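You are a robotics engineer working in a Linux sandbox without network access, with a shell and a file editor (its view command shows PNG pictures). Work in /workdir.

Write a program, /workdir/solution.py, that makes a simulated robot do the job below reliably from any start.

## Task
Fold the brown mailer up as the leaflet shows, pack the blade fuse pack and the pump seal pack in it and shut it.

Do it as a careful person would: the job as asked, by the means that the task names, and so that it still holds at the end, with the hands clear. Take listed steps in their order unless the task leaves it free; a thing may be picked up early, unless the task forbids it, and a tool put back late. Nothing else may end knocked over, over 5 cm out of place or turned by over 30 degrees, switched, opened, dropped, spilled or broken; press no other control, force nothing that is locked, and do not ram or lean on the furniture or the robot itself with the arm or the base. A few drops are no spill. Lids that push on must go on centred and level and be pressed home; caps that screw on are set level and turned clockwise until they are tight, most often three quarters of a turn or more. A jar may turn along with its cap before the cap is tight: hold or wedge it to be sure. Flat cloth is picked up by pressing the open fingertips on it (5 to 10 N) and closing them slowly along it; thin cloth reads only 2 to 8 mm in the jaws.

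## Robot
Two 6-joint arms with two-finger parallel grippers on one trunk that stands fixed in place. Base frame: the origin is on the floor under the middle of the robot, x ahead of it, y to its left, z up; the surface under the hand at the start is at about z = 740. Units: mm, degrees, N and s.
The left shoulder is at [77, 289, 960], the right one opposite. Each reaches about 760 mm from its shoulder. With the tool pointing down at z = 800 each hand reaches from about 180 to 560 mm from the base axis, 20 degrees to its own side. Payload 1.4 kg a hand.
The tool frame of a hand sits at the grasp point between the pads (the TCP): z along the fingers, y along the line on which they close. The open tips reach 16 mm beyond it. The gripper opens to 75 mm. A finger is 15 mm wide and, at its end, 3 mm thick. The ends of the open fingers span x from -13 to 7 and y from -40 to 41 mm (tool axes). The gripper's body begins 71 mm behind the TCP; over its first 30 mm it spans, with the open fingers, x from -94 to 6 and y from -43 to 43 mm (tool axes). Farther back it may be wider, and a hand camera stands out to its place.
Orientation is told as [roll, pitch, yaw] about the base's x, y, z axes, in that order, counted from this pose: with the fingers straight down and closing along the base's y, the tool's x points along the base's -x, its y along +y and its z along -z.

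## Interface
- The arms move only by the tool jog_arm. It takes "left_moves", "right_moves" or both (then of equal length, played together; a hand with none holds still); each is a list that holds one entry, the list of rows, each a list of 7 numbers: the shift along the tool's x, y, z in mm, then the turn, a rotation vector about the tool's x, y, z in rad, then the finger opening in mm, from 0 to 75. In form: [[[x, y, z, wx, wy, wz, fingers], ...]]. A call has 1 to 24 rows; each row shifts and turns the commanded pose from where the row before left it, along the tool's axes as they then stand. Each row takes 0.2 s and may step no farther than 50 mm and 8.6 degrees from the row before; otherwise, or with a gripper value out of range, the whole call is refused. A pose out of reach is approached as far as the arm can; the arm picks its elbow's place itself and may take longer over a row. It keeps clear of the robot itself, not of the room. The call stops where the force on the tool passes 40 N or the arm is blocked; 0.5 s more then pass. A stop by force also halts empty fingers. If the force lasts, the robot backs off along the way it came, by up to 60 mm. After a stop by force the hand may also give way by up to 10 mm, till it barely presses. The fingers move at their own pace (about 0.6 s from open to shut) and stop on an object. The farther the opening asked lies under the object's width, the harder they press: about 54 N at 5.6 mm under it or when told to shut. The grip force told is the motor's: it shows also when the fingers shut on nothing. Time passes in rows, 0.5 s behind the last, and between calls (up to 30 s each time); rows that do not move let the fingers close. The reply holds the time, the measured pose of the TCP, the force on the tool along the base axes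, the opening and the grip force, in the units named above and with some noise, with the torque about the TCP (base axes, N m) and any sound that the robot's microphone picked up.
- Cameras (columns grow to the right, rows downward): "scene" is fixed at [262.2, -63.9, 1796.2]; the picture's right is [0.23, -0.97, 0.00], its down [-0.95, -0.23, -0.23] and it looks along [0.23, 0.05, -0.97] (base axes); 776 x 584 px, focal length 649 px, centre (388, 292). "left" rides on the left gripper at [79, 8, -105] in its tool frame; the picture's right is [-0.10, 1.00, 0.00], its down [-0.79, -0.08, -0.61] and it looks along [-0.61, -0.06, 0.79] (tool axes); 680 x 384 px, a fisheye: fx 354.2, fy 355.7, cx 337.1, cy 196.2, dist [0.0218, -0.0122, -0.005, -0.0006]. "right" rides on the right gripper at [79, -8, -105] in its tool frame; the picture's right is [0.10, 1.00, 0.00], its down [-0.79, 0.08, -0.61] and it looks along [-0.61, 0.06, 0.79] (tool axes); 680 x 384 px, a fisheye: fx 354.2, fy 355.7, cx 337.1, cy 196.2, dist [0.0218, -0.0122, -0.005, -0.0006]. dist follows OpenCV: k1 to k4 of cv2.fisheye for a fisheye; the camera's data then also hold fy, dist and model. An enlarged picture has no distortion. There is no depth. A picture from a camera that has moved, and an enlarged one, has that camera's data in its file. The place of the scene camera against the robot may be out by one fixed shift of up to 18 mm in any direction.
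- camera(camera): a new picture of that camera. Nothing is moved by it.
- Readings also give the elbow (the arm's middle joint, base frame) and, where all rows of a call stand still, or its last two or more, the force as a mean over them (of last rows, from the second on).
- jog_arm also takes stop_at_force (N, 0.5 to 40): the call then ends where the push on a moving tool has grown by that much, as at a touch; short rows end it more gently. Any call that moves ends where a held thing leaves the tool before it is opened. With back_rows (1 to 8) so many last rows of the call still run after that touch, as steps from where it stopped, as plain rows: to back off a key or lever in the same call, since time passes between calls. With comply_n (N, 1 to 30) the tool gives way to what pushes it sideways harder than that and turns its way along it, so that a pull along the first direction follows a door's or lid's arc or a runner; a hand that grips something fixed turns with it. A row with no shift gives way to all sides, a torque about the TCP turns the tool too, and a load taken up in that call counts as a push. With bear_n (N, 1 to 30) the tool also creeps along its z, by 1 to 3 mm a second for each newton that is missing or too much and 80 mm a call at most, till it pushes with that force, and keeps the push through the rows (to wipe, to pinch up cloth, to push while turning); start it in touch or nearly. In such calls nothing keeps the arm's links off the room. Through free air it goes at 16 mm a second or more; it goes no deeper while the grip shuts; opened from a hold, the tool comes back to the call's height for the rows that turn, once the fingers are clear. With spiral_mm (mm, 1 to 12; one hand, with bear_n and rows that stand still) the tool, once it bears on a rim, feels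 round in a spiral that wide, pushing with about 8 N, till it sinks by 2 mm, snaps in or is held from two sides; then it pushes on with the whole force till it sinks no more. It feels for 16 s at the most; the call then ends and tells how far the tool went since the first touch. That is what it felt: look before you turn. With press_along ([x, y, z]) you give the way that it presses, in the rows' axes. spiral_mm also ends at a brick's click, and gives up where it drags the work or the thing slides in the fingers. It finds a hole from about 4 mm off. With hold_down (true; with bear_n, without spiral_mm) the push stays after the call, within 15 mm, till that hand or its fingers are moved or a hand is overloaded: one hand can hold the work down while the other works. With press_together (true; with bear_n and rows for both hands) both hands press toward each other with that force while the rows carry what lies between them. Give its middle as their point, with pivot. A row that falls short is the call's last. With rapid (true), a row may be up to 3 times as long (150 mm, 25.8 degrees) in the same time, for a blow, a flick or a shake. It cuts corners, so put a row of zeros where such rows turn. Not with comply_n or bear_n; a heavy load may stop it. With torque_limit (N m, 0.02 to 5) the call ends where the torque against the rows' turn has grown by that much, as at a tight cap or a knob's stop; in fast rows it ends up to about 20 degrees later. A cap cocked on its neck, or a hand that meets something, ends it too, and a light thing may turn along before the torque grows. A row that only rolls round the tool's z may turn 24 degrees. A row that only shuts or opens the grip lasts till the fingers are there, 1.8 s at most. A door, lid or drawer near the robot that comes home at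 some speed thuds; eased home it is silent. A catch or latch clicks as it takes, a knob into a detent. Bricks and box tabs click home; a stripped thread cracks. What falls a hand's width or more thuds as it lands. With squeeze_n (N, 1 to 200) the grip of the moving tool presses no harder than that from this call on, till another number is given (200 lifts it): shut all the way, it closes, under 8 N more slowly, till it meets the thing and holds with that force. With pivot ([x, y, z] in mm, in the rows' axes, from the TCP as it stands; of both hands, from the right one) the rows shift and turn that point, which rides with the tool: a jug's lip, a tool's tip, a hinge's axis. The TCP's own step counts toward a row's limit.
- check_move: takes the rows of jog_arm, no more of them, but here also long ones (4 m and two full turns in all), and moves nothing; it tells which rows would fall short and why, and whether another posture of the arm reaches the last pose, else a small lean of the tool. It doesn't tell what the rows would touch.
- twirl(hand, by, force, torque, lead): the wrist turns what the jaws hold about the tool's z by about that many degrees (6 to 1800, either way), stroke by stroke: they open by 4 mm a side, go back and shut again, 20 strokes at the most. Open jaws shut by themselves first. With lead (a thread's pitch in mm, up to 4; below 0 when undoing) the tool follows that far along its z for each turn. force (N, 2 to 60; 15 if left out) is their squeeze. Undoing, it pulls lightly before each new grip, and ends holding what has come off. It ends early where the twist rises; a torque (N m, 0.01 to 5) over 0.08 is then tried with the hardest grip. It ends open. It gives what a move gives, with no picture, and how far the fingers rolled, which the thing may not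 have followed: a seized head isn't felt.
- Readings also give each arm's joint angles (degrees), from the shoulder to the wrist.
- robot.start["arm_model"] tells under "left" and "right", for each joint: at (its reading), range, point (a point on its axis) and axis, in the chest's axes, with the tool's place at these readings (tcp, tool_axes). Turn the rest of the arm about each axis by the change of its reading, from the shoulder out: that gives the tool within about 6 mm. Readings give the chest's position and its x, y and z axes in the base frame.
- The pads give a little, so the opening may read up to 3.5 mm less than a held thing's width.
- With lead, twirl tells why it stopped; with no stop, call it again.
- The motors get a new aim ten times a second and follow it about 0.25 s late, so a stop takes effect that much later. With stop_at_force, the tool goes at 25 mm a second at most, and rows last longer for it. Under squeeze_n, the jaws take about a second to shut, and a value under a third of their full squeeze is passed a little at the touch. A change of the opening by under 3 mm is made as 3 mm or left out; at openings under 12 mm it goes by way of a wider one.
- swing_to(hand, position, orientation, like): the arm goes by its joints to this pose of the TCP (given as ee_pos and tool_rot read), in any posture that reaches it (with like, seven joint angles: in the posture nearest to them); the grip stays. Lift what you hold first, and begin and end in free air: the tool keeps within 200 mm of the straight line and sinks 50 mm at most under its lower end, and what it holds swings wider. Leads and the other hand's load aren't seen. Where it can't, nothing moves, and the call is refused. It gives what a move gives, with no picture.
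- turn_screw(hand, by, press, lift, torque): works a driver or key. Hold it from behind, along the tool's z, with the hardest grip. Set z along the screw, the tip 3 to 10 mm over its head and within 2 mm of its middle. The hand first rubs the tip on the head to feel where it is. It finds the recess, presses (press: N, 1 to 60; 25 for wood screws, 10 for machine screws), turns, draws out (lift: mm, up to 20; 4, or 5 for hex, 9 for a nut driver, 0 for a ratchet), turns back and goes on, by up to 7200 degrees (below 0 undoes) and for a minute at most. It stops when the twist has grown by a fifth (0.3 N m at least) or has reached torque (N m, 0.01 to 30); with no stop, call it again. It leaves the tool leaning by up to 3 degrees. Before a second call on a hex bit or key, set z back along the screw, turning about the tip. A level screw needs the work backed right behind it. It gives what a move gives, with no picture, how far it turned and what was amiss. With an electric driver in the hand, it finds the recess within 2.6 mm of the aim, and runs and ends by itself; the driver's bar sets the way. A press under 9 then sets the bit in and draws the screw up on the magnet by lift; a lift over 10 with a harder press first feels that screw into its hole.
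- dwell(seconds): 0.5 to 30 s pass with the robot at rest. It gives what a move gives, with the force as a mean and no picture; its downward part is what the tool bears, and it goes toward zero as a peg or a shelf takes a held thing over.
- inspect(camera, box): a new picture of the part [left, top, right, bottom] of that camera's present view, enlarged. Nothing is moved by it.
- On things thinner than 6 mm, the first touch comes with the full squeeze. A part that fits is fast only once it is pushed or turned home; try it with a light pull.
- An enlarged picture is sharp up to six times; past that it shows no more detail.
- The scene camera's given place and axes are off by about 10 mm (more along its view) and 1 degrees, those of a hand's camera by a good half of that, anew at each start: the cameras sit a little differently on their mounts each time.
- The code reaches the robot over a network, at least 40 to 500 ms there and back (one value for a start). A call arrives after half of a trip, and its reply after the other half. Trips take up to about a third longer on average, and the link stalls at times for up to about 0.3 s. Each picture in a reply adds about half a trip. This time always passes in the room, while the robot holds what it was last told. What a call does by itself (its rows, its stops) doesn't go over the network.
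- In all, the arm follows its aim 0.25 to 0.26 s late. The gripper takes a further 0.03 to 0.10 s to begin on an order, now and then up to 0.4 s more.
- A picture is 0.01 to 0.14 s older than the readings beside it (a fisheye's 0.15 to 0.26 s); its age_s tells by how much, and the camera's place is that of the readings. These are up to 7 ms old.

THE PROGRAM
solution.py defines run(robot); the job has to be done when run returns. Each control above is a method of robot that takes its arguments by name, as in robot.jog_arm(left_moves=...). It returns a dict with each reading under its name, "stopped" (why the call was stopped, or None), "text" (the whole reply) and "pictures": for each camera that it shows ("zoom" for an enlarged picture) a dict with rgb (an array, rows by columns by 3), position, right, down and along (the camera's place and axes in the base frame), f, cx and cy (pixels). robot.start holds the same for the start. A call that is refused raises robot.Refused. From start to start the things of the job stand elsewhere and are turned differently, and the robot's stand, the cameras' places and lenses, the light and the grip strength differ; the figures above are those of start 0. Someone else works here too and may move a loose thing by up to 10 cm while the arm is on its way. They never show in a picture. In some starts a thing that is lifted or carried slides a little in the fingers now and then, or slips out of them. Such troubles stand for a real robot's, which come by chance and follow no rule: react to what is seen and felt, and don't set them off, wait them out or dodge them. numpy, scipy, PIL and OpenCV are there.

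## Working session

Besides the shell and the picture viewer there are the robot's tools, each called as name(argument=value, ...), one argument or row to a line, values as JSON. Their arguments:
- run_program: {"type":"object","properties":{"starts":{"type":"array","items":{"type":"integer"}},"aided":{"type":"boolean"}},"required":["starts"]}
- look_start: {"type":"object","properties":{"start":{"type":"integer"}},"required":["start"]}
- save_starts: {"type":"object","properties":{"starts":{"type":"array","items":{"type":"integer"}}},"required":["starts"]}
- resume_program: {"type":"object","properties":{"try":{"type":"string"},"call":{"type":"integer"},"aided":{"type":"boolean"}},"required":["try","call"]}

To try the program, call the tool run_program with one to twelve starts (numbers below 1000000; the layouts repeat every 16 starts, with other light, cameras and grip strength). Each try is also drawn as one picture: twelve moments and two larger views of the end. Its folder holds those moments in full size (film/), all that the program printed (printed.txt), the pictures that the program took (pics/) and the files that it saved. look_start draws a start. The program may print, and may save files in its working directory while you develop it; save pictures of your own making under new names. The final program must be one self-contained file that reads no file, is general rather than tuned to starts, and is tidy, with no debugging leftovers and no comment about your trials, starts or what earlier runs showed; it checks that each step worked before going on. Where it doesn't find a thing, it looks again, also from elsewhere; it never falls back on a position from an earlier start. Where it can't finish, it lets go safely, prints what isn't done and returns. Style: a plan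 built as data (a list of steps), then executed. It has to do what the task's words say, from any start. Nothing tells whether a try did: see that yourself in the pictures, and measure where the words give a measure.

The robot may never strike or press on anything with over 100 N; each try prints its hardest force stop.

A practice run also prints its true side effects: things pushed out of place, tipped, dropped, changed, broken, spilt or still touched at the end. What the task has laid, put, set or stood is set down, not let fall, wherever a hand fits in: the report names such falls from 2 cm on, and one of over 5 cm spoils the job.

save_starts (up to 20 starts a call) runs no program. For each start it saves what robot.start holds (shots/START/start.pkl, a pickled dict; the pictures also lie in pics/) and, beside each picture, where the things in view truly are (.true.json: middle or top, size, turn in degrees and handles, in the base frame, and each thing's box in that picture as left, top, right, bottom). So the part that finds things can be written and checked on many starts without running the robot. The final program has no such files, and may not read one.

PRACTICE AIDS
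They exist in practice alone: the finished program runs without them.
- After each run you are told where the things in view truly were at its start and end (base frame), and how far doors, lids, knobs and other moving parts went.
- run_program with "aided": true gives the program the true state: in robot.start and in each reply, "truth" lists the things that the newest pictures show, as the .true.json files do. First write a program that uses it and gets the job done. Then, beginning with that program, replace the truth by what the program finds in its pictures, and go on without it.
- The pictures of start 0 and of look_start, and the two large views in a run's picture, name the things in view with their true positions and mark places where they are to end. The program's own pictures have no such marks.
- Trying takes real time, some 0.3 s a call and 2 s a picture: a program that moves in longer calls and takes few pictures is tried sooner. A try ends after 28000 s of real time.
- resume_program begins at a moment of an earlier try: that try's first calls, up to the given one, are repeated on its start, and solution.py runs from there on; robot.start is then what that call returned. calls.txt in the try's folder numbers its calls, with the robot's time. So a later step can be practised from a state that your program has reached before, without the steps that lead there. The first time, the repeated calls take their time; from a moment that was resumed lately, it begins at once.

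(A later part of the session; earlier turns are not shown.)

```bash
cd /workdir && cat dev/p6_steps.py
```

```text
# ---------------------------------------------------------------- the steps

EAR_LEANS = {    # the tool's lean when an ear is at 0, 75 and 150 degrees
    'back': ((-35, 29, -17), (-58, 36, 4), (-62, 33, 30)),
    'front': ((105, 33, 18), (115, 51, 4), (70, 51, -3)),
}
SET_TIME = 20     # s for which a crease is held overfolded, so that it springs back less
PACK_LEAN = 35    # degrees by which a hand leans away from the open lid while it puts a pack in
LID, TUCK = 109.6, 55.0


def along_flap(angle):
    """The direction of the lid or the tuck flap when it is turned this far forward from upright."""
    return vec(0, -sin(angle), cos(angle))


def on_tuck(u, lid, tuck, reach, face=1):
    """A point on the tuck flap's outer face (or, for face 0, inside the card), this far from its crease."""
    corner = vec(u, 56.5, 64.4) + LID * along_flap(lid)
    return corner + reach * along_flap(lid + tuck) + face * CARD / 2 * along_flap(lid + tuck - 90)


def on_lid(u, lid, reach):
    """A point on the lid's outer face, this far from the tuck flap's crease."""
    return on_tuck(u, lid, 0, -reach)


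def tuck_push(lid, tuck, reach, tuck_moment, lid_moment):
    """The force on the tuck flap that puts these moments, in N mm, on its crease and on the lid's."""
    across = tuck_moment / reach
    along = (across * (reach + LID * cos(tuck)) - lid_moment) / (LID * sin(tuck))
    return -across * along_flap(lid + tuck - 90) - along * along_flap(lid + tuck)


class Job(Bench):
    """What the steps of the plan do, and how they tell that they are done."""

    def __init__(self, robot):
        super().__init__(robot)
        self.surveyed, self.home, self.packs, self.clicked = None, None, {}, set()

    def angle(self, crease):
        return self.shape.angles[crease]

    def lid_lean(self):
        return self.angle('back') + self.angle('lid') - 90

    # ---- getting ready

    def is_calibrated(self):
        return self.surveyed is not None and np.linalg.norm(self.surveyed - self.shape.origin) < 45

    def calibrate(self):
        """Calibrate on the blank, and choose the place at which both hands can work on it."""
        if not self.survey():
            return
        self.surveyed = self.shape.origin
        if self.home is None:
            edge = table_front([self.view(camera) for camera in ('scene', *SIDE)])
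            x = max(368, edge + 62)
            if -12 < x - 119.5 - edge < 18:
                x = edge + 119.5 + 18
            self.home = vec(x, 0, TABLE)

    def is_home(self):
        return np.abs((self.shape.origin - self.home) / (5, 10, 1)).max() < 1 and abs(self.shape.yaw + 90) < 3

    def go_home(self):
        far = np.linalg.norm(self.shape.origin - self.home) > 40
        self.drag(self.home, self.shape.yaw + np.clip(-90 - self.shape.yaw, -35, 35) * (not far))
        self.see()

    # ---- the packs

    def locate(self, pack):
        """Search the table for a pack; the hand that is to take it."""
        for spot in (None, (280, 430), (330, 250), (260, 130)):
            if spot:
                self.rig.move({name: [Aim((spot[0], -spot[1] * side, TABLE + 200), rotz(-90) @ attitude(side, 0), 75,
                                          pace=FAST)] * 3 for name, side in SIDE.items()})
            for camera in ('scene', *SIDE):
                self.packs[pack] = find_pack(self.view(camera), pack)
                if self.packs[pack]:
                    return 'left' if self.packs[pack][0][1] > 0 else 'right'
        raise Failed(f'the {pack} is not to be seen')

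    def grasp(self, side, middle, heading, lean):
        """The aim that takes a pack across its width."""
        return max((Aim(middle + UP * (3 + lean / 18), rotz(heading + turn) @ attitude(side, 0, 0, lean), 75)
                    for turn in (90, -90)), key=lambda aim: aim.margin(side))

    def pick(self, name, pack, lean):
        """Close in on the pack, looking at it on the way, grip it and lift it a little. False if it is not in hand."""
        hand = self.rig.hands[name]
        aim = self.grasp(hand.side, *self.packs[pack], lean)
        self.rig.move({name: [Aim(aim.tip + UP * 130, aim.R, 75, pace=FAST)]})
        for distance in (80, 40, 40, 40):
            self.rig.move({name: [Aim(aim.tip - distance * aim.R[:, 2], aim.R, 75, pace=FAST)] * 3})
            before, self.packs[pack] = self.packs[pack], find_pack(self.view(name), pack)
            aim = self.packs[pack] and self.grasp(hand.side, *self.packs[pack], lean)
            if not aim or aim.margin(hand.side) < 3:
                return False
            if distance == 40 and np.linalg.norm(self.packs[pack][0] - before[0]) < 8:
                break
        self.rig.move({name: [Aim(aim.tip - 30 * aim.R[:, 2], aim.R, 75, pace=STEADY), Aim(aim.tip, aim.R, 75, pace=GENTLE)]})
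        if abs(self.rig.grip(name, 0, 12) - PACKS[pack][1][1]) > 7:
            self.rig.grip(name, 75)
            return False
        return self.carry(name, pack, [Aim(aim.tip + UP * 16, aim.R, 0, pace=GENTLE)])

    def carry(self, name, pack, aims):
        """Move with the pack in hand; False, with the fingers open, if it has slipped out."""
        self.rig.move({name: aims}, carrying=True)
        if self.rig.grip(name, 0, 12) > PACKS[pack][1][1] - 7:
            return True
        self.rig.grip(name, 75)
        return False

    def room_at(self, point):
        """How far a point on the table is from the blank on its way home, and from where the hands work on it."""
        shape, gaps = self.shape, [max(abs(point[1]) - 290, point[0] - self.home[0] - 70)]
        for t in np.linspace(0, 2, 15):
            origin = shape.origin + min(t, 1) * (self.home - shape.origin)
            rim = origin + RIM @ rotz(shape.yaw + max(t - 1, 0) * (-90 - shape.yaw)).T
            gaps.append(np.linalg.norm((rim - point)[:, :2], axis=1).min() - 10)
        return min(gaps)

    def is_aside(self, pack):
        self.locate(pack)
        return self.room_at(self.packs[pack][0]) > 52

    def put_aside(self, pack):
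        """Set a pack down clear of the work, lying the way in which it is to be picked up later."""
        name = 'left' if self.packs[pack][0][1] > 0 else 'right'
        side = SIDE[name]
        spots = [vec(self.home[0] + dx, -side * y, TABLE + 3) for dx, y in ((95, 385), (20, 390), (140, 330), (-40, 380))]
        spot, R = max(spots, key=lambda spot: min(self.room_at(spot), 75)), rotz(-90) @ attitude(side, 0)
        if self.pick(name, pack, 0) and self.carry(name, pack, [Aim(spot + UP * 14, R, 0, pace=100)]):
            self.rig.move({name: [Aim(spot - UP, R, 0, pace=SLOW)]})
            self.rig.grip(name, 75)
        self.park(name)

    def is_packed(self, pack):
        """Whether a camera sees the pack lying on the floor of the box."""
        M = rotz(self.shape.yaw)
        top = self.shape.origin + (table_grid((-88, 89), (-52, 53), 3, CARD + PACKS[pack][1][2]) - UP * TABLE) @ M.T
        for camera in ('scene', *SIDE):
            view = self.view(camera, True)
            shown = view.clear(top) & (self.shape.cast(view.place, top.reshape(-1, 3))[1] > 0).reshape(top.shape[:2])
            if (shown & (view.sample(pack_colour(view, pack), top) > 0.5)).sum() * 9 > 500:
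                return True
        return False

    def pack(self, pack, u):
        """Lay a pack on the floor of the box, this far to the right of its middle."""
        self.let_go()
        name = self.locate(pack)
        if self.grasp(SIDE[name], *self.packs[pack], PACK_LEAN).margin(SIDE[name]) < 8:
            self.put_aside(pack)
        elif self.pick(name, pack, PACK_LEAN):
            way, u = self.way(name), u * SIDE[name]
            way.to((max(way.tip()[0], 180), way.tip()[1], 22), pace=100).to((180, -4, 24), (0, 0, PACK_LEAN))
            way.to((175, -4, 92)).to((u, -4, 92))
            if self.carry(name, pack, way.aims):
                way = self.way(name).to((u, 4, 55), pace=STEADY).to((u, 6, 22))
                self.run(way.to().to(), carrying=True)
                self.run(way.to((u, 6, 6), pace=SLOW), carrying=True)
                self.rig.grip(name, way.hand.width + 8)
            way = self.way(name)
            self.run(way.to((way.tip()[0], -4, 105), pace=STEADY).to(by=(60, -20, 25), pace=FAST))
        self.see()

    # ---- front and back walls

    def lift_walls(self):
        """Lift the blank by its front edge to break the back wall's crease, then stand the front wall up."""
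        self.hold('left', 'back wall')
        way, out, hinge = self.way('right'), -BACK, vec(45, 56.5, CARD / 2)
        way.to((110, -100, 120), (90, 15, 10), 60, 1, NONE, FAST)
        pivot, radius = self.catch(way, vec(45, 56.5, 0), vec(45, -119.5, 0), ((90, 0, 8),) * 2, 60, 1)
        self.run(way.arc(pivot, out, radius, (3, 6, 10, 15, 20, 25, 30, 35, 40), 0.7, 3.5, SLOW))
        caught = abs(np.linalg.norm((way.tip() - pivot)[1:]) - radius) < 7
        self.run(way.arc(pivot, out, radius, (30, 20, 12), 0.5, 2, STEADY).to(by=14 * out, push=NONE))
        if not caught:
            self.run(way.to(by=(0, 0, 70)))
            return
        self.run(way.to((45, -128, 5)))
        self.run(way.to((45, -119, 5), push=2.5 * BACK, pace=SLOW))
        for angle, radius in ((6, 175), (21.5, 173), (42, 169), (63, 166), (85, 164), (100, 163)):
            way.arc(hinge, out, radius, [angle], 1.2, 2.5 * max(cos(angle), 0), 80)
        self.run(way)
        self.run(way.arc(hinge, out, 150, [100], 1.2, 1, SLOW))
        self.rig.wait(8)
        self.run(way.arc(hinge, out, 150, (90, 80, 72), 0.5, 0, STEADY))
        self.run(way.to(gap=0, push=NONE).to().to().to())

        def pinch_at(floor, wall):
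            tip = hinge + 113 * vec(0, -cos(floor), sin(floor)) + 37 * vec(0, -cos(wall), sin(wall))
            return way.to(tip, (90, 0, 90 - wall), finger=0, pace=STEADY)

        self.run(pinch_at(55, 85))
        holder = self.way('left')
        holder.to(holder.tip(), push=-UP * 2).to(by=UP * 8, push=NONE, pace=SLOW).to((200, 60, 110), (90, 35, 0), pace=FAST)
        self.run(holder)
        self.holder = self.held = None
        for floor in (40, 25, 10, 0):
            pinch_at(floor, 90)
        self.run(way.to(push=-2 * UP))
        pinch_at(0, 105)
        self.run(pinch_at(0, 115))
        self.rig.wait(3)
        self.run(pinch_at(0, 80))
        self.run(way.to(gap=40, push=NONE).to().to().to(by=UP * 70).to((150, -70, 135), pace=FAST))
        self.see({'back': 48, 'front': 62})

    def push_back_wall(self, name, top, seconds):
        """Push the back wall forward by the lid's wing."""
        way, start = self.way(name), self.angle('back')
        hinge = vec(106, 63.5, CARD / 2)

        def swing(angle, force):
            way.arc(hinge + UP * 3 * (angle > 110), BACK, 135, [angle], force, 0, STEADY,
                    lambda angle: (max(0, 0.9 * (90 - angle)), 60, 0))

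        behind = hinge + 135 * vec(0, cos(start - 16), sin(start - 16))
        way.to((210, 0, 150), (30, 55, 0), 0, 0, NONE, FAST).to(behind + (100, 0, 20), (max(0, 0.9 * (90 - start)), 60, 0))
        self.run(way.to(behind, pace=STEADY))
        for angle in np.linspace(start - 5, top, int((top - start) / 11) + 3):
            swing(angle, 1.4 * np.clip((angle - start + 10) / 60, 0, 1))
        self.run(way) if seconds else self.follow(way, 0.8)
        if seconds:
            self.rig.wait(seconds)
        for angle in np.arange(top - 20, 65, -20):
            swing(angle, max(0, (angle - 90) / 60))
        self.run(way.to(by=(100, 10, 20), pace=FAST))

    def fold_back_wall(self):
        self.hold('left', 'side flap')
        self.push_back_wall('right', 150, SET_TIME)
        self.see({'back': 83})

    def fold_front_wall(self):
        self.hold('left', 'side flap')
        way, start, hinge = self.way('right'), self.angle('front'), vec(-30, -56.5, CARD / 2)

        def at(angle):
            return (hinge + 48 * vec(0, -cos(angle), sin(angle)) - CARD / 2 * vec(0, sin(angle), cos(angle))
                    - 15 * max(0, cos(angle + 5)) * BACK)

        way.to((190, -60, 150), (90, 30, 5), 38, 1, NONE, FAST).to(at(start - 12) + (0, -6, 70), (90, 20, 5))
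        self.run(way.to(by=UP * -70, pace=STEADY))
        for angle in np.linspace(start, 148, 9):
            way.to(at(angle), push=4 * np.clip((angle - start + 10) / 60, 0, 1) * vec(0, sin(angle), cos(angle)), pace=GENTLE)
        self.run(way)
        self.rig.wait(SET_TIME)
        for angle in (130, 110, 90, 75):
            way.to(at(angle), push=4 * max(0, (angle - 85) / 65) * vec(0, sin(angle), cos(angle)))
        self.run(way.to(by=(0, -6, 60), pace=STEADY).to((150, -60, 140), pace=FAST))
        self.see({'front': 83})

    def fold_ear(self, name, wall):
        self.hold(OTHER[name], 'side flap')
        way, side, tilt = self.way(name), -1 if wall == 'front' else 1, 84
        inward = vec(0, -side * sin(tilt), cos(tilt))
        hinge = vec(95, 56.5 * side, CARD / 2) + 13 * vec(0, side * cos(tilt), sin(tilt))

        def lean(angle):
            return [np.interp(angle + 10, (0, 75, 150), values) for values in zip(*EAR_LEANS[wall])]

        start = hinge + 36 * RIGHT - 19 * inward
        if wall == 'back':
            way.to((220, 20, 120), (-10, 35, 0), 0, 0, NONE, FAST).to(start + (85, -5, 65), lean(-10)).to(start + (32, 0, 18))
        else:
            way.to(start + (10, 15, 85), lean(-10), 0, 0, NONE, FAST).to(start + (5, -4, 55))
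        self.run(way.to(start, pace=STEADY))
        for angle in np.linspace(0, 153, 10):
            way.arc(hinge, RIGHT, 36, [angle - 10], 1.2 * min(1, angle / 25), 0.2, GENTLE, lean, inward)
        self.follow(way.to())
        self.rig.wait(SET_TIME)
        for angle in (130, 110, 90, 70):
            way.arc(hinge, RIGHT, 36, [angle - 10], max(0, (angle - 90) / 60), 0, GENTLE, lean, inward)
        self.run(way.to(by=(25, 0, 15), pace=FAST).to(by=(45, 0, 55)))
        self.see({f'{name} {wall} ear': 88})

    def straighten(self, wall):
        """Nudge a wall that has sagged outward back to upright."""
        name = OTHER[self.holder] if self.holder else 'right'
        self.hold(OTHER[name], 'side flap')
        if wall == 'back':
            self.push_back_wall(name, 94, 0)
        else:
            way, hinge, out = self.way(name), vec(60, -60, CARD / 2), -BACK
            start = hinge + 50 * vec(0, -cos(self.angle(wall) - 18), sin(self.angle(wall) - 18))
            self.run(way.to((180, -60, 150), (90, 25, 5), 0, 0, NONE, FAST).to(start + UP * 60).to(start, pace=STEADY))
            self.follow(way.arc(hinge, out, 50, [75], 0.4, 0, STEADY).arc(hinge, out, 50, (86, 93), 1.3, 0, STEADY))
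            self.run(way.arc(hinge, out, 50, [70], 0, 0, STEADY).to(by=UP * 60, pace=FAST))
        self.see({wall: 83})

    # ---- side walls

    def lift_side(self, name):
        """Lift a side flap off the table, so far that it stays a little raised."""
        self.hold(OTHER[name], 'floor')
        way = self.way(name).to((235, -6, 90), (0, 8, 0), 50, -1, NONE, FAST)
        hinge, radius = self.catch(way, vec(98.3, -6, 0), vec(229.7, -6, 0), ((0, 8, 0), (0, 15, 0)), 50, -1)
        self.run(way.arc(hinge, RIGHT, radius, [3], 0.1, 3.5, 15, lambda angle: (0, 42, 0)))
        for angle, under in ((12, 0), (24, 3), (36, 8), (48, 13), (58, 16)):
            way.arc(hinge, RIGHT, radius - under, [angle], 0.85 * min(1, angle / 22), 3.5 * (1 - angle / 60), 30)
        self.run(way)
        way.arc(hinge, RIGHT, radius - 14, (45, 33, 22), 0.2, 0, STEADY).to(by=(36, 0, -5), push=NONE)
        self.run(way.to(by=(5, 0, 70), pace=FAST))
        self.see({f'{name} outer': 24})

    def is_locked(self, name):
        return name in self.clicked

    def roll_side(self, name):
        """Raise a side wall, roll its inner half over the ears and press its tabs into the floor."""
        self.hold(OTHER[name], 'floor')
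        way, v, forward = self.way(name), -19, 20
        base = vec(98.3, v, CARD / 2)
        way.to((255, v, 95), (0, 48, forward), 0, 0, NONE, FAST).to((250, v, 25)).to((235, v, 14), pace=STEADY)
        self.run(way.to((208, v, 14)))
        way.arc(base, RIGHT, 110, [20], 0.2).arc(base, RIGHT, 110, (35, 50), 0.5)
        self.run(way.to(gap=75, finger=1).to().to())
        self.follow(way.arc(base, RIGHT, 110, (62, 76, 88), 0.8))

        def roll(rows, held):
            for angle, out, radius in rows:
                push = vec(min(-2.2 * cos(angle), -0.5), 0, -2.2 * sin(angle)) if held else -2 * UP
                tip = vec(95 - 5 * np.clip((angle - 70) / 30, 0, 1) - radius * sin(angle), v, 64 + radius * cos(angle))
                gap = (100 - tip[0]) * cos(out) + (66 - tip[2]) * sin(max(0, -out)) + max(0, (130 - angle) / 4)
                way.to(tip, (0, out, forward), min(75, gap) if angle > 100 else 75, 1, push, GENTLE)
            return way

        if not self.follow(roll(((15, 41, 46), (33, 34, 46), (52, 26, 47), (72, 18, 49), (90, 12, 49), (105, 8, 49),
                                 (120, 4, 48), (135, 2, 47)), True)):
            raise Failed(f'the {name} inner wall is blocked')
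        self.run(way.to(way.tip(), push=-2 * UP))
        holder = self.way(self.holder)
        holder.to(holder.tip(), push=-UP * 2).to(by=(3, 0, 8), push=NONE, pace=SLOW).to(by=(35, -8, 65), pace=FAST)
        self.run(holder.to((200, -10, 130)))
        self.holder = self.held = None
        self.run(roll(((145, -10, 46), (153, -18, 45), (160, -22, 44)), False))
        self.rig.heard = ''
        self.run(way.to(finger=-1).to(gap=24, pace=SLOW).to().to().to().to().to(), squeeze_n=30)
        way.to(gap=32).to((95, v, 22), (0, 0, forward), 20, 0, NONE, STEADY)
        self.run(way.to(gap=0).to().to().to().to(), squeeze_n=20)
        self.run(way.to(gap=24).to().to().to(by=UP * 80), squeeze_n=200)
        self.see({f'{name} outer': 90, f'{name} top': 90, f'{name} inner': 90})
        way = self.way(name).to((94.5, -5, 85), (80, 12, 8), 50, 0, NONE, FAST)
        self.run(way.to(by=UP * -19, pace=SLOW))
        self.run(way.to(way.tip() - UP * 2, push=-26 * UP))
        self.release(way)
        self.see({f'{name} outer': 90})
        if abs(self.angle(f'{name} outer') - 90) < 5:
            self.clicked.add(name)

    # ---- wings, tuck flap and lid

    def crease_wing(self, name):
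        """Pinch a wing and swing it in, which breaks its crease."""
        self.hold(OTHER[name], 'front wall')
        way, v = self.way(name), on_lid(0, self.lid_lean(), 42)[1] - CARD / 2

        def swing(angle):
            return vec(86.8 + 38 * cos(angle), v - 38 * sin(angle), 131), (90 - angle, 45 * cos(angle), 45 * sin(angle))

        start = self.angle(f'{name} wing')
        way.to((215, 30, 200), swing(start)[1], 44, 0, NONE, FAST).to(swing(start)[0], by=(45, 0, 45))
        self.run(way.to(*swing(start), pace=STEADY).to().to())
        self.rig.grip(name, 0, 40)
        for angle in np.linspace(start, 104, 8)[1:]:
            way.to(*swing(angle))
        self.run(way)
        self.rig.wait(3)
        self.run(way.to(*swing(70)))
        self.rig.grip(name, 36)
        self.run(way.to(by=(18, -40, 45)).to((185, -10, 175), (75, 50, 10), pace=FAST))
        self.see({f'{name} wing': 58})

    def fold_wing(self, name):
        """Fold a wing close to the lid between the fingers, so that it springs back to square."""
        self.hold(OTHER[name], 'front wall')
        way, v, start = self.way(name), on_lid(0, self.lid_lean(), 50)[1] - CARD / 2, self.angle(f'{name} wing')

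        def at(angle):
            return vec(86.8 + 38 * cos(angle) + 1.4 * sin(angle), v - 38 * sin(angle) + 1.4 * cos(angle), 122)

        way.to((175, v - 30, 140), (90, 62, 0), 75, 1, NONE, FAST)
        self.run(way.to(at(start - 3) + (28, 0, 3), pace=STEADY))
        for angle, force, gap in ((start, 0.5, 75), (72, 1.8, 75), (85, 2.6, 68), (100, 2.8, 56), (115, 2.8, 46),
                                  (130, 2.6, 36), (142, 2.2, 28)):
            if angle >= start:
                way.to(at(angle), gap=gap, push=force * vec(-sin(angle), -cos(angle) * (1 if angle < 110 else 0.5), 0),
                       pace=GENTLE)
        self.follow(way)
        way.to(finger=-1).to((way.tip(-1)[0] - 3, v + 1.4, 122), gap=38 * sin(157) + CARD, push=-0.7 * RIGHT, pace=SLOW)
        self.run(way.to().to(), squeeze_n=15)
        self.rig.wait(SET_TIME)
        way.to(finger=1).to(at(125), gap=42, push=-RIGHT, pace=GENTLE).to(at(100), gap=56, push=NONE).to(at(80), gap=62)
        self.run(way.to(by=(60, 0, 20), pace=FAST), squeeze_n=200)
        self.see({f'{name} wing': 90})

    def crease_tuck(self):
        """Pinch the tuck flap and turn it forward, which breaks its crease."""
        self.hold('left', 'front wall')
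        way, lid, start = self.way('right'), self.lid_lean(), self.angle('tuck')
        grip = on_tuck(52, lid, start, 42, 0)
        way.to((150, 10, 280), (90, 35, 0, 8), 50, 0, NONE, FAST).to(grip + (20, -8, 45), (90, 30, 0, lid + start))
        self.run(way.to(grip, pace=STEADY).to().to())
        self.rig.grip('right', 0)
        for t in np.linspace(0, 1, 8)[1:]:
            lean, tuck = lid + t * (2 - lid), start + t * (76 - start)
            way.to(on_tuck(52, lean, tuck, 42, 0), (90, 30 - 9.5 * t, 0, lean + tuck), pace=GENTLE)
        self.run(way)
        self.rig.wait(SET_TIME / 2)
        self.run(way.to(on_tuck(52, lid, 52, 42, 0), (90, 24, 0, lid + 52)))
        self.rig.grip('right', 36)
        self.run(way.to(by=(18, -38, 26), pace=STEADY).to((170, -45, 230), (90, 35, 0, 25), pace=FAST))
        self.see({'tuck': 45})

    def fold_tuck(self):
        """Push the tuck flap down close to the lid with the flat of a finger, so that it springs back to square."""
        self.hold('left', 'front wall')
        way, lid, start, over = self.way('right'), self.lid_lean(), self.angle('tuck'), 72

        def at(lean, tuck):
            return on_tuck(52, lean, tuck, TUCK) - 13 * along_flap(max(lean + tuck, over))

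        way.to((150, -60, 260), (90, 30, 0, 55), 36, -1, NONE, FAST).to(at(lid, start) + (15, -35, 22), (90, 22, 0, over))
        self.run(way.to(at(lid, start) + UP * 6, pace=STEADY))
        rows = ((13, 59, 150), (14, 71, 170), (14, 85, 170), (12, 100, 130), (6, 113, 30), (0, 126, -70), (-6, 138, -140),
                (-11, 150, -190))
        way.to(at(lid + 2, start + 5), push=tuck_push(lid + 2, start + 5, TUCK, 70, 50), pace=GENTLE)
        for lean, tuck, moment in rows:
            if tuck > start + 8:
                way.to(at(lean, tuck), push=tuck_push(lean, tuck, TUCK if lean + tuck < over else 42, 162, moment))
        self.follow(way.to())
        self.rig.wait(SET_TIME)
        way.to(at(-5, 125), push=(0, 1, -1.5)).to(at(2, 100), push=-0.5 * UP).to(at(4, 85) + UP * 8, gap=44, push=NONE)
        self.run(way.to(by=(15, -50, 10), pace=STEADY).to((170, -45, 220), (90, 35, 0, 25), pace=FAST))
        self.see({'tuck': 90})

    def tilt_lid(self):
        """Bear down on the lid's corner and swing it most of the way, so that it stays leaning forward."""
        self.let_go()
        self.see()
        way, lid, tuck = self.way('right'), self.lid_lean(), self.angle('tuck') + 4
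        corner = on_tuck(8, lid, tuck, 12)
        way.to((170, 0, 220), (90, 32, 0), 24, 1, NONE, FAST).to(corner + (20, -5, 45))
        self.run(way.to(corner + UP * 5, (90, 32, 0, -12), pace=STEADY).to(corner, push=-2 * UP, pace=SLOW))
        for lean, push in ((lid + 4, (0, -0.6, -5)), (lid + 10, (0, -0.4, -5)), (22, (0, -0.3, -4)), (32, (0, 0, -3))):
            if lean > lid:
                way.to(on_tuck(8, lean, tuck, 12), push=push, pace=GENTLE)
        for lean in (42, 51, 59, 67):
            way.to(on_lid(8, lean, 17), finger=-1, push=vec(0, 0.3, -1.9 / sin(lean)))
        self.follow(way)
        self.rig.wait(SET_TIME / 2)
        way.to(on_lid(8, 50, 17), push=NONE).to(on_lid(8, 30, 17) + (0, 6, 8)).to(by=(15, 0, 35), pace=FAST)
        self.run(way.to((170, -10, 200)))
        self.see({'lid': 34, 'tuck': 90})

    def shut_lid(self):
        """Squeeze the tuck flap in between the fingers, lead it behind the front wall, and press the lid home."""
        way, lid, tuck = self.way('right'), self.lid_lean(), self.angle('tuck')

        def fork(lean, tuck, wider=0.0, higher=0.0, bear=1.0):
            front, back = on_tuck(8, lean, tuck, 38), on_lid(8, lean, 34)
            over = np.degrees(np.arctan2(back[2] - front[2], back[1] - front[1]))
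            return way.to((front + back) / 2 + UP * higher, (90, 32 - lean / 8, 0, over), np.linalg.norm(back - front) + wider,
                          0, -UP * bear * 170 / (LID * sin(lean) + 10), GENTLE)

        way.to((170, -10, 200), (90, 32, 0), 70, 0, NONE, FAST)
        fork(lid, tuck, 16, 40, 0).aims[-1].pace = FAST
        self.run(fork(lid, tuck, 16, 0, 0))
        for lean, angle, bear in ((lid + 2, tuck + 5, 0.3), (lid + 5, 108, 0.5), (lid + 9, 122, 0.7), (52, 130, 0.9)):
            fork(lean, angle, bear=bear)
        self.follow(way, 1.0)
        if self.measure(['scene', 'left'], {'lid': 52, 'tuck': 122}) and self.angle('tuck') > 108:
            way = self.way('right')
            for lean in (57, 62, 67):
                fork(lean, 128)
            self.follow(way, 1.0)
            way.to(finger=-1).to(lean=(90, 25, 0, 15), gap=48, push=(0, -0.5, -3)).to(lean=(90, 25, 0, -3), gap=60)
            self.run(way.to(gap=75))
            for lean in (75, 82, 88, 91):
                way.to(on_lid(8, lean, 32), push=-4.5 * UP)
            self.follow(way, 1.0)
            self.run(way.to(way.tip() - UP, push=-10 * UP))
            self.rig.wait(SET_TIME / 2)
            self.release(way, 70)
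        else:
            fork(42, 100, bear=0.3)
            fork(36, 90, 16, 0, 0)
            self.run(fork(36, 90, 16, 45, 0).to((170, -10, 200), pace=FAST))
        self.see({'lid': 90, 'tuck': 90})

    def finish(self):
        """Let go of whatever the hands hold and take them clear."""
        self.let_go()
        self.park(*SIDE)


# ---------------------------------------------------------------- the plan

def folded(**least):
    """A check that creases, given with underscores in their names, are folded at least this far."""
    return lambda job, *_: all(job.angle(name.replace('_', ' ')) >= angle for name, angle in least.items())


PLAN = [    # what is to be done, the action, its arguments, the check, and how often it may be tried
    ('find the blank', Job.calibrate, (), Job.is_calibrated, 4),
    *[(f'clear the {pack} away', Job.put_aside, (pack,), Job.is_aside, 4) for pack in PACKS],
    ('slide the blank to the middle', Job.go_home, (), Job.is_home, 7),
    ('calibrate the arms there', Job.calibrate, (), Job.is_calibrated, 3),
    ('square the blank', Job.go_home, (), Job.is_home, 4),
    ('lift the front and back walls', Job.lift_walls, (), folded(front=35, back=25), 4),
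    ('fold the back wall up', Job.fold_back_wall, (), folded(back=76), 3),
    ('fold the front wall up', Job.fold_front_wall, (), folded(front=76), 3),
]
for _name in ('right', 'left'):
    PLAN += [(f'fold the {_name} {wall} ear in', Job.fold_ear, (_name, wall), folded(**{f'{_name}_{wall}_ear': 76}), 3)
             for wall in ('back', 'front')]
    PLAN += [(f'straighten the {wall} wall', Job.straighten, (wall,), folded(**{wall: 79}), 2) for wall in ('back', 'front')]
for _name in ('right', 'left'):
    PLAN += [(f'lift the {_name} side', Job.lift_side, (_name,), folded(**{f'{_name}_outer': 12}), 4),
             (f'roll the {_name} side wall in', Job.roll_side, (_name,), Job.is_locked, 1)]
PLAN += [(f'pack the {pack}', Job.pack, (pack, u), lambda job, pack, _: job.is_packed(pack), 6)
         for pack, u in zip(PACKS, (-32, 32))]
for _name in ('left', 'right'):
    PLAN += [(f'crease the {_name} wing', Job.crease_wing, (_name,), folded(**{f'{_name}_wing': 42}), 3),
             (f'fold the {_name} wing', Job.fold_wing, (_name,), folded(**{f'{_name}_wing': 80}), 3)]
PLAN += [
    ('crease the tuck flap', Job.crease_tuck, (), folded(tuck=36), 3),
    ('fold the tuck flap', Job.fold_tuck, (), folded(tuck=78), 3),
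    ('tilt the lid', Job.tilt_lid, (), folded(lid=24), 3),
    ('shut the lid', Job.shut_lid, (), folded(lid=85), 4),
]


def perform(job, step):
    """Do a step, again if need be, till its check is met."""
    what, action, arguments, done, tries = step
    for _ in range(tries):
        if done(job, *arguments):
            return
        action(job, *arguments)
    if not done(job, *arguments):
        raise Failed(f'could not {what}')


def run(robot):
    job = Job(robot)
    for index, step in enumerate(PLAN):
        try:
            perform(job, step)
        except (Failed, robot.Refused) as trouble:
            job.finish()
            print(f'Stopped: {trouble}. Not done:', '; '.join(later[0] for later in PLAN[index:]))
            return
    job.finish()
    print('The mailer is folded, packed and shut.')
```

```bash
cd /workdir && cat dev/p4_vision.py dev/p4b_see.py
```

```text
# ---------------------------------------------------------------- seeing the flat blank

def flat_rim():
    """Points on the outline of the flat blank, and the outward direction at each."""
    outlines = [np.float32(panel[3]) for panel in PANELS.values()]
    points, normals = [], []
    for outline in outlines:
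        for a, b in zip(outline, np.roll(outline, -1, 0)):
            length = np.linalg.norm(b - a)
            out, count = vec(b[1] - a[1], a[0] - b[0]) / length, int(np.ceil(length / 5))
            for t in (np.arange(count) + 0.5) / count if length > 4 else ():
                p = a + (b - a) * t
                if all(cv2.pointPolygonTest(other, tuple(map(float, p + out * d)), False) < 0
                       for other in outlines for d in (2, 5, 9)):
                    points.append([*p, CARD])
                    normals.append([*out, 0])
    return np.array(points), np.array(normals)


RIM, RIM_OUT = flat_rim()


def fit_flat(view, origin, M):
    """The camera's place and axes in the frame of the flat blank, fitted to its outline; None if that does not fit."""
    picture, place, axes, clear = view.picture, M.T @ (view.place - origin), M.T @ view.axes, view.clear(origin + RIM @ M.T)
    image = cv2.GaussianBlur(picture['rgb'].astype('f'), (0, 0), 0.7)
    brown, light = image[..., 0] - image[..., 2], image.mean(2)
    for reach in (45, 30, 18, 10, 6, 4, 3):
        seen = project(picture, (RIM - place) @ axes)
        along = project(picture, (RIM + np.cross(UP, RIM_OUT) - place) @ axes) - seen
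        out = np.c_[-along[:, 1], along[:, 0]] / np.linalg.norm(along, axis=1, keepdims=True)
        steps = np.arange(-reach - 5, reach + 5.1, 0.5)
        x, y = np.moveaxis((seen[:, None] + steps[:, None] * out[:, None]).astype('f'), -1, 0)
        colour, lit = cv2.remap(brown, x, y, 1, borderValue=np.nan), cv2.remap(light, x, y, 1) > 70
        drop = np.nan_to_num((colour[:, 8:-12] - colour[:, 12:-8]) * lit[:, 20:] * lit[:, :-20])
        steps = steps[10:-10]
        best = np.argmax(drop * (1 - 0.3 * np.abs(steps) / reach), 1)
        found = np.flatnonzero(clear & (drop[np.arange(len(best)), best] > 10) & (best > 0) & (best < len(steps) - 1))
        if len(found) < 30:
            return None
        a, b, c = (drop[found, best[found] + k] for k in (-1, 0, 1))
        shift = steps[best[found]] + 0.25 * np.clip((a - c) / (a - 2 * b + c - 1e-6), -1, 1)
        edge = seen[found] + out[found] * shift[:, None]

        def misfit(z):
            moved = project(picture, (RIM[found] - place - z[:3]) @ rot(z[3:] / 150) @ axes)
            return np.r_[((moved - edge) * out[found]).sum(1), z * 0.01 * reach]

        fit = least_squares(misfit, np.zeros(6), loss='cauchy', f_scale=reach / 5)
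        place, axes = place + fit.x[:3], rot(fit.x[3:] / 150) @ axes
    errors = np.abs(fit.fun[:-6])
    return (place, axes) if np.median(errors) < 0.45 and (errors < 1).sum() > 70 else None


def finger_tips(images, count):
    """Pixels of the fingertips: the tops of what is dark in all of these pictures."""
    left, top, zoom = 170, 90, 4
    light = np.max([image.mean(2) for image in images], 0)[top:230, left:520].astype('f')
    light = cv2.resize(cv2.GaussianBlur(light, (0, 0), 0.6), None, fx=zoom, fy=zoom, interpolation=cv2.INTER_CUBIC)
    level = cv2.threshold(np.clip(light, 0, 255).astype(np.uint8), 0, 255, cv2.THRESH_OTSU)[0]
    _, labels, stats, _ = cv2.connectedComponentsWithStats((light < level).astype(np.uint8))
    tips = []
    for label in 1 + np.argsort(-stats[1:, 4])[:count]:
        y, x = np.nonzero(labels == label)
        end = (y >= y.min() + zoom) & (y <= y.min() + 3 * zoom)
        tips.append([(x[end].mean() + 0.5) / zoom - 0.5 + left, (y.min() + 0.5) / zoom - 0.5 + top])
    return np.array(sorted(tips))


def calibrate(hands, views, tips, origin, yaw):
    """Fit each arm's joint errors and camera mount, and the blank's pose, to views of the blank.
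    views: for each hand a list of (joint angles, heading, camera place and axes in the blank's frame)."""
    corners = np.array([[6.5, -39, 16], [6.5, 39, 16], [6.5, 0, 16]])
    spread = np.r_[1, 1.5, 1.5, 2.5, 2, 3, [8] * 3, [0.5] * 3, 0.08, 0.12, 0.3, 0.5, 0.08]
    usual = np.array([np.r_[np.zeros(6), hand.mount[0], np.zeros(3), SAG[1:5], SLACK[0]] for hand in hands])
    tip = vec(1, 0, 16)

    def adopt(z):
        for hand, x in zip(hands, z[3:].reshape(len(hands), -1)):
            hand.offset, hand.lens = x[:6], (x[6:9], rot(np.radians(x[9:12])) @ hand.mount[1])
            hand.sag, hand.slack = np.r_[0, x[12:16], 0], np.r_[x[16], SLACK[1:]]

    def misfit(z):
        adopt(z)
        M, errors = rotz(z[2]), []
        for hand in hands:
            for q, heading, place, axes in views[hand.name]:
                p, R = forward_kinematics(hand.side, q + hand.flex(q, heading))[:2]
                seen = M @ axes @ hand.lens[1].T
                errors += [p + R @ tip - vec(*z[:2], TABLE) - M @ place - seen @ (tip - hand.lens[0]),
                           3 * np.degrees(rotvec(R @ seen.T))]
        for hand in hands:
            picture, pixels = tips[hand.name]
            errors.append(2 * (project(picture, (corners - hand.lens[0]) @ hand.lens[1]) - pixels).ravel())
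        return np.concatenate(errors + [(0.5 * (z[3:].reshape(usual.shape) - usual) / spread).ravel()])

    fit = least_squares(misfit, np.r_[origin[:2], yaw, usual.ravel()], loss='soft_l1', f_scale=1.5)
    adopt(fit.x)
    for hand in hands:
        hand.aim = hand.here()
    error = np.sqrt(np.mean(fit.fun[:6 * sum(map(len, views.values()))] ** 2))
    return vec(*fit.x[:2], TABLE), fit.x[2], error


# ---------------------------------------------------------------- seeing the mailer at any stage

NAMES = list(PANELS)
MOVES_WITH = np.eye(len(NAMES), dtype=bool)    # [a, b]: panel b swings on the crease of panel a
for _name in NAMES[1:]:
    MOVES_WITH[:, NAMES.index(_name)] |= MOVES_WITH[:, NAMES.index(PANELS[_name][0])]
CHART = np.full((600, 600), -1, np.int32)      # the panel at each millimetre of the flat blank
for _name in NAMES:
    cv2.fillPoly(CHART, [np.int32(np.round(PANELS[_name][3])) + 300], NAMES.index(_name))


def panel_marks():
    """Rows of panel, point and direction along the outline for marks on each panel's edges; no direction on its face."""
    marks = [(CHART[v + 300, u + 300], u, v, CARD / 2, 0, 0, 0) for u in range(-228, 229, 12) for v in range(-113, 285, 12)
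             if CHART[v + 300, u + 300] >= 0]
    for index, name in enumerate(NAMES):
        outline = np.array(PANELS[name][3], float)
        for a, b in zip(outline, np.roll(outline, -1, 0)):
            count = round(np.linalg.norm(b - a) / 5.5)
            marks += [(index, *(a + (b - a) * (k + 0.5) / count), CARD / 2, *unit(b - a), 0) for k in range(count)]
    marks = np.array(marks)
    return marks[:, 0].astype(int), marks[:, 1:4], marks[:, 4:]


MARK_PANEL, MARK_POINT, MARK_ALONG = panel_marks()
ON_EDGE = MARK_ALONG.any(1)


class Shape:
    """The mailer in the base frame: where it stands and how far each crease is folded."""

    def __init__(self, origin, yaw, angles):
        self.origin, self.yaw, self.angles = origin, yaw, angles
        M, frames = rotz(yaw), panel_frames(angles)
        self.R = np.array([M @ frames[name][0] for name in NAMES])
        self.t = np.array([origin + M @ frames[name][1] for name in NAMES])
        self.points = np.einsum('nij,nj->ni', self.R[MARK_PANEL], MARK_POINT) + self.t[MARK_PANEL]

    def folded(self, name, angle):
        return Shape(self.origin, self.yaw, {**self.angles, name: angle})

    def cast(self, eye, points):
        """The first panel on the line of sight to each point (-1: none), and how far beyond the point it lies."""
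        start = np.einsum('pji,pj->pi', self.R, eye - self.t)[:, None]
        rays = (points - eye) @ self.R
        reach = (CARD / 2 - start[..., 2]) / (rays[..., 2] + 1e-9)
        u, v = np.moveaxis(np.clip(start[..., :2] + reach[..., None] * rays[..., :2] + 300.5, 0, 599).astype(int), -1, 0)
        reach[(CHART[v, u] != np.arange(len(NAMES))[:, None]) | (reach < 0)] = np.inf
        first = reach.min(0)
        return np.where(first < np.inf, reach.argmin(0), -1), (first - 1) * np.linalg.norm(points - eye, axis=1)

    def motions(self, panels, points):
        """How these points move for each mm along x and y, each degree of yaw and each degree of every crease."""
        columns = [np.broadcast_to(axis, points.shape) for axis in np.eye(3)[:2]]
        columns.append(np.radians(np.cross(UP, points - self.origin)))
        for k, name in enumerate(NAMES[1:], 1):
            crease, axis = self.R[k] @ vec(*PANELS[name][1], CARD / 2) + self.t[k], self.R[k] @ vec(*PANELS[name][2], 0)
            columns.append(np.radians(np.cross(axis, points - crease)) * MOVES_WITH[k, panels, None])
        return np.stack(columns, -1)


class View:
    """A picture, the true pose of its camera, and the balls that stand for the arms in it."""

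    def __init__(self, picture, place, axes, balls):
        self.picture, self.place, self.axes, self.balls = picture, place, axes, balls
        rgb = cv2.GaussianBlur(picture['rgb'].astype('f'), (0, 0), 0.8) + 3
        pale = rgb[(rgb.min(2) > 0.75 * rgb.max(2)) & (rgb.max(2) > 80) & (rgb.max(2) < 250)]
        if len(pale) > 2000:
            rgb /= np.median(pale / pale.mean(1, keepdims=True), 0)
        self.hsv = cv2.cvtColor(rgb, cv2.COLOR_RGB2HSV)
        hue, saturation = self.hsv[..., 0], self.hsv[..., 1]
        self.card = np.clip((saturation - 0.16) / 0.2, 0, 1) * np.clip(np.minimum(hue - 12, 46 - hue) / 5, 0, 1)
        self.light = np.log(rgb.mean(2))

    def sample(self, image, points):
        """The image's values where it shows these points; nan outside it."""
        pixels = project(self.picture, (points - self.place) @ self.axes).astype('f')
        rows = pixels.reshape(len(pixels), -1, 2)
        values = cv2.remap(image, rows[..., 0], rows[..., 1], cv2.INTER_LINEAR, borderValue=(np.nan,) * 3)
        return values.reshape(pixels.shape[:-1] + image.shape[2:])

    def clear(self, points):
        """Which points lie in the picture with no arm before them."""
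        rays, centres = points - self.place, self.balls[:, :3] - self.place
        length = np.linalg.norm(rays, axis=-1, keepdims=True)
        along = rays / length @ centres.T
        hidden = ((centres ** 2).sum(1) - along ** 2 < self.balls[:, 3] ** 2) & (along > 0) & (along < length + 15)
        return ~hidden.any(-1) & np.isfinite(self.sample(self.light, points))

    def edges(self, shape, reach):
        """For each mark on an edge that should show: the mark, the direction across the edge, whether it is on the
        outline, and for each step across how well the picture shows an edge there (1: well)."""
        marks = np.flatnonzero(ON_EDGE)
        points = shape.points[marks]
        along = np.einsum('nij,nj->ni', shape.R[MARK_PANEL[marks]], MARK_ALONG[marks])
        sight = (points - self.place) / np.linalg.norm(points - self.place, axis=1, keepdims=True)
        across = np.cross(along, sight)
        length = np.linalg.norm(across, axis=1, keepdims=True)
        across /= length + 1e-9
        normals = shape.R[:, :, 2]
        across *= np.sign((normals[MARK_PANEL[marks]] * sight).sum(1, keepdims=True))
        panel, beyond = (part.reshape(3, -1) for part in shape.cast(
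            self.place, np.concatenate([points - 3 * across, points, points + 4 * across])))
        outline = panel[2] < 0
        step = np.abs((normals[panel[0]] * normals[panel[2]]).sum(1)) < 0.85
        with np.errstate(invalid='ignore'):
            step |= beyond[2] - beyond[0] > 25
        shown = (panel[0] == MARK_PANEL[marks]) & (beyond[1] > -5) & (outline | step) & (length[:, 0] > 0.35)
        shown[shown] = self.clear(points[shown])
        marks, points, along, across, outline = (part[shown] for part in (marks, points, along, across, outline))
        steps = np.arange(-reach - 1.5, reach + 1.6, 0.5)
        if not len(marks):
            return marks, across, outline, np.zeros((0, len(steps) - 6))
        thick = np.abs((normals[MARK_PANEL[marks]] * across).sum(1)) * CARD / 2 * outline
        comb = (points[:, None, None] + across[:, None, None] * (thick[:, None] + steps)[:, :, None, None]
                + along[:, None, None] * vec(-2, 0, 2)[:, None])
        card, light = (self.sample(image, comb).mean(2) for image in (self.card, self.light))
        drop = (card[:, :-6] + card[:, 1:-5] + card[:, 2:-4] - card[:, 4:-2] - card[:, 5:-1] - card[:, 6:]) / 2
        change = np.abs(light[:, 1:-5] + light[:, 2:-4] - light[:, 4:-2] - light[:, 5:-1]) / 0.4
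        return marks, across, outline, np.nan_to_num(np.where(outline[:, None], drop, change))

    def agreement(self, shape):
        """How much of the picture this shape explains."""
        strength, faces = self.edges(shape, 3)[3], np.flatnonzero(~ON_EDGE)
        points = shape.points[faces]
        sight = (points - self.place) / np.linalg.norm(points - self.place, axis=1, keepdims=True)
        area = np.abs((shape.R[MARK_PANEL[faces], :, 2] * sight).sum(1))
        area *= (shape.cast(self.place, points)[0] == MARK_PANEL[faces]) & self.clear(points)
        return (np.minimum(strength.max(1), 1) - 0.55).sum() + np.nansum(area * (2.5 * self.sample(self.card, points) - 2))


def scan(views, shape, name, angles):
    """The shape with this crease at the one of these angles that suits the views best."""
    shapes = [shape.folded(name, angle) for angle in angles]
    return max(shapes, key=lambda trial: sum(view.agreement(trial) for view in views))


def refine(views, shape, play, reaches):
    """Fit the shape to the edges in the views; play tells by how many degrees each crease may be off.
    Also the share of its outline that the views bear out, and the count of marks that do."""
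    spread = np.r_[15, 15, 6, [play.get(name, 0.01) for name in NAMES[1:]], [0.8] * 3 * len(views)]
    count, total = len(NAMES) + 2, np.zeros(len(spread))
    places = [view.place for view in views]
    for reach in reaches:
        rows, gaps, trust, outlines = [], [], [], []
        for k, view in enumerate(views):
            marks, across, outline, strength = view.edges(shape, reach)
            steps = np.arange(-reach, reach + 0.1, 0.5)
            best = np.argmax(np.where(outline[:, None], strength, np.sqrt(np.abs(strength))) * (1 - 0.3 * np.abs(steps) / reach), 1)
            row = np.zeros((len(marks), len(spread)))
            row[:, :count] = np.einsum('ni,nik->nk', across, shape.motions(MARK_PANEL[marks], shape.points[marks]))
            row[:, count + 3 * k:count + 3 * k + 3] = -across
            rows.append(row)
            gaps.append(steps[best])
            trust.append((strength[np.arange(len(best)), best] > 0.5) * np.where(outline, 0.3, 0.08))
            outlines.append(outline)
        rows, gaps, trust, outlines = map(np.concatenate, (rows, gaps, trust, outlines))
        change = np.zeros(len(spread))
        for scale in np.geomspace(reach / 2, 0.6 + reach / 8, 8):
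            weighted = rows.T * trust / (1 + ((gaps - rows @ change) / scale) ** 2) ** 2
            change = np.linalg.solve(weighted @ rows + np.diag(spread ** -2), weighted @ gaps - total / spread ** 2)
        total += change
        shape = Shape(shape.origin + vec(*change[:2], 0), shape.yaw + change[2],
                      {name: shape.angles.get(name, 0) + more for name, more in zip(NAMES[1:], change[3:])})
        for view, more in zip(views, change[count:].reshape(-1, 3)):
            view.place = view.place + more
    for view, place in zip(views, places):
        view.place = place
    good = ((trust > 0) & (np.abs(gaps - rows @ change) < 1.8) & outlines).sum()
    return shape, good / max(outlines.sum(), 1), good


# ---------------------------------------------------------------- searching the table

def table_grid(x, y, step, height=0.0):
    return np.stack(np.meshgrid(np.arange(*x, step), np.arange(*y, step), [TABLE + height], indexing='ij'), -1)[:, :, 0]


def search(views, shape, yaws):
    """Move the shape to the place, and the one of these yaws, at which it covers most of the card in view."""
    step, half = 5, 70
    grid = table_grid((-150, 1000), (-750, 750), step)
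    scores = np.zeros((len(yaws), grid.shape[0] - 2 * half, grid.shape[1] - 2 * half))
    for view in views:
        card = np.nan_to_num((2 * view.sample(view.card, grid) - 1) * view.clear(grid)).astype('f')
        for score, yaw in zip(scores, yaws):
            trial, stamp = Shape(shape.origin, yaw, shape.angles), np.zeros((2 * half + 1,) * 2, 'f')
            for R, t, panel in zip(trial.R, trial.t, PANELS.values()):
                rays = np.array(panel[3]) @ R[:, :2].T + t - view.place
                shadow = view.place + rays * (TABLE - view.place[2]) / np.minimum(rays[:, 2:], -20) - shape.origin
                cv2.fillPoly(stamp, [np.int32(np.round(shadow[:, 1::-1] / step + half))], 1)
            score += cv2.matchTemplate(card, stamp, cv2.TM_CCORR)
    turn, row, column = np.unravel_index(scores.argmax(), scores.shape)
    return Shape(grid[row + half, column + half], yaws[turn], shape.angles)


def table_front(views):
    """The x of the table's front edge: where the pale top begins."""
    grid, votes = table_grid((90, 420), (-440, 440), 2.0), 0
    for view in views:
        light = np.where(view.clear(grid) & (view.sample(view.hsv, grid)[..., 1] < 0.25), view.sample(view.light, grid), np.nan)
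        rise = light[4:] - light[:-4]
        votes += np.nansum(np.clip(rise, 0, 0.5) * (light[4:] > np.nanmedian(light[-40:]) - 0.3), 1)
    return grid[2 + np.argmax(np.convolve(votes, [1, 2, 3, 2, 1], 'same')), 0, 0]


PACKS = {'blade fuse pack': ((43, 70), (80, 48, 18)), 'pump seal pack': ((205, 240), (70, 52, 19))}    # hues, size


def pack_colour(view, name):
    (low, high), (hue, saturation, value) = PACKS[name][0], np.moveaxis(view.hsv, -1, 0)
    return ((hue > low) & (hue < high) & (saturation > 0.35) & (value > 25)).astype('f')


def find_pack(view, name, floor=0.0):
    """The middle of the pack's base and the heading of its long side, if the view shows the whole of it."""
    length, width, height = PACKS[name][1]
    grids = [table_grid((130, 700), (-700, 600), 1.5, floor + level) for level in (0, height)]
    hulls = []
    for grid in grids:
        mask = cv2.morphologyEx(np.uint8(view.sample(pack_colour(view, name), grid) > 0.5), cv2.MORPH_CLOSE, np.ones((7, 7)))
        contours = cv2.findContours(mask, cv2.RETR_EXTERNAL, cv2.CHAIN_APPROX_SIMPLE)[0]
        hulls.append([cv2.convexHull(contour).astype('f') * 1.5 for contour in contours if cv2.contourArea(contour) > 700])
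    for base in hulls[0]:
        for top in hulls[1]:
            area, common = cv2.intersectConvexConvex(base, top)
            if area > 0.75 * length * width:
                (y, x), sides, turn = cv2.minAreaRect(common)
                if np.abs(np.sort(sides) - (width, length)).max() < 8:
                    return grids[0][0, 0] + (x, y, 0), -turn + 90 * (sides[0] > sides[1])
    return None
```

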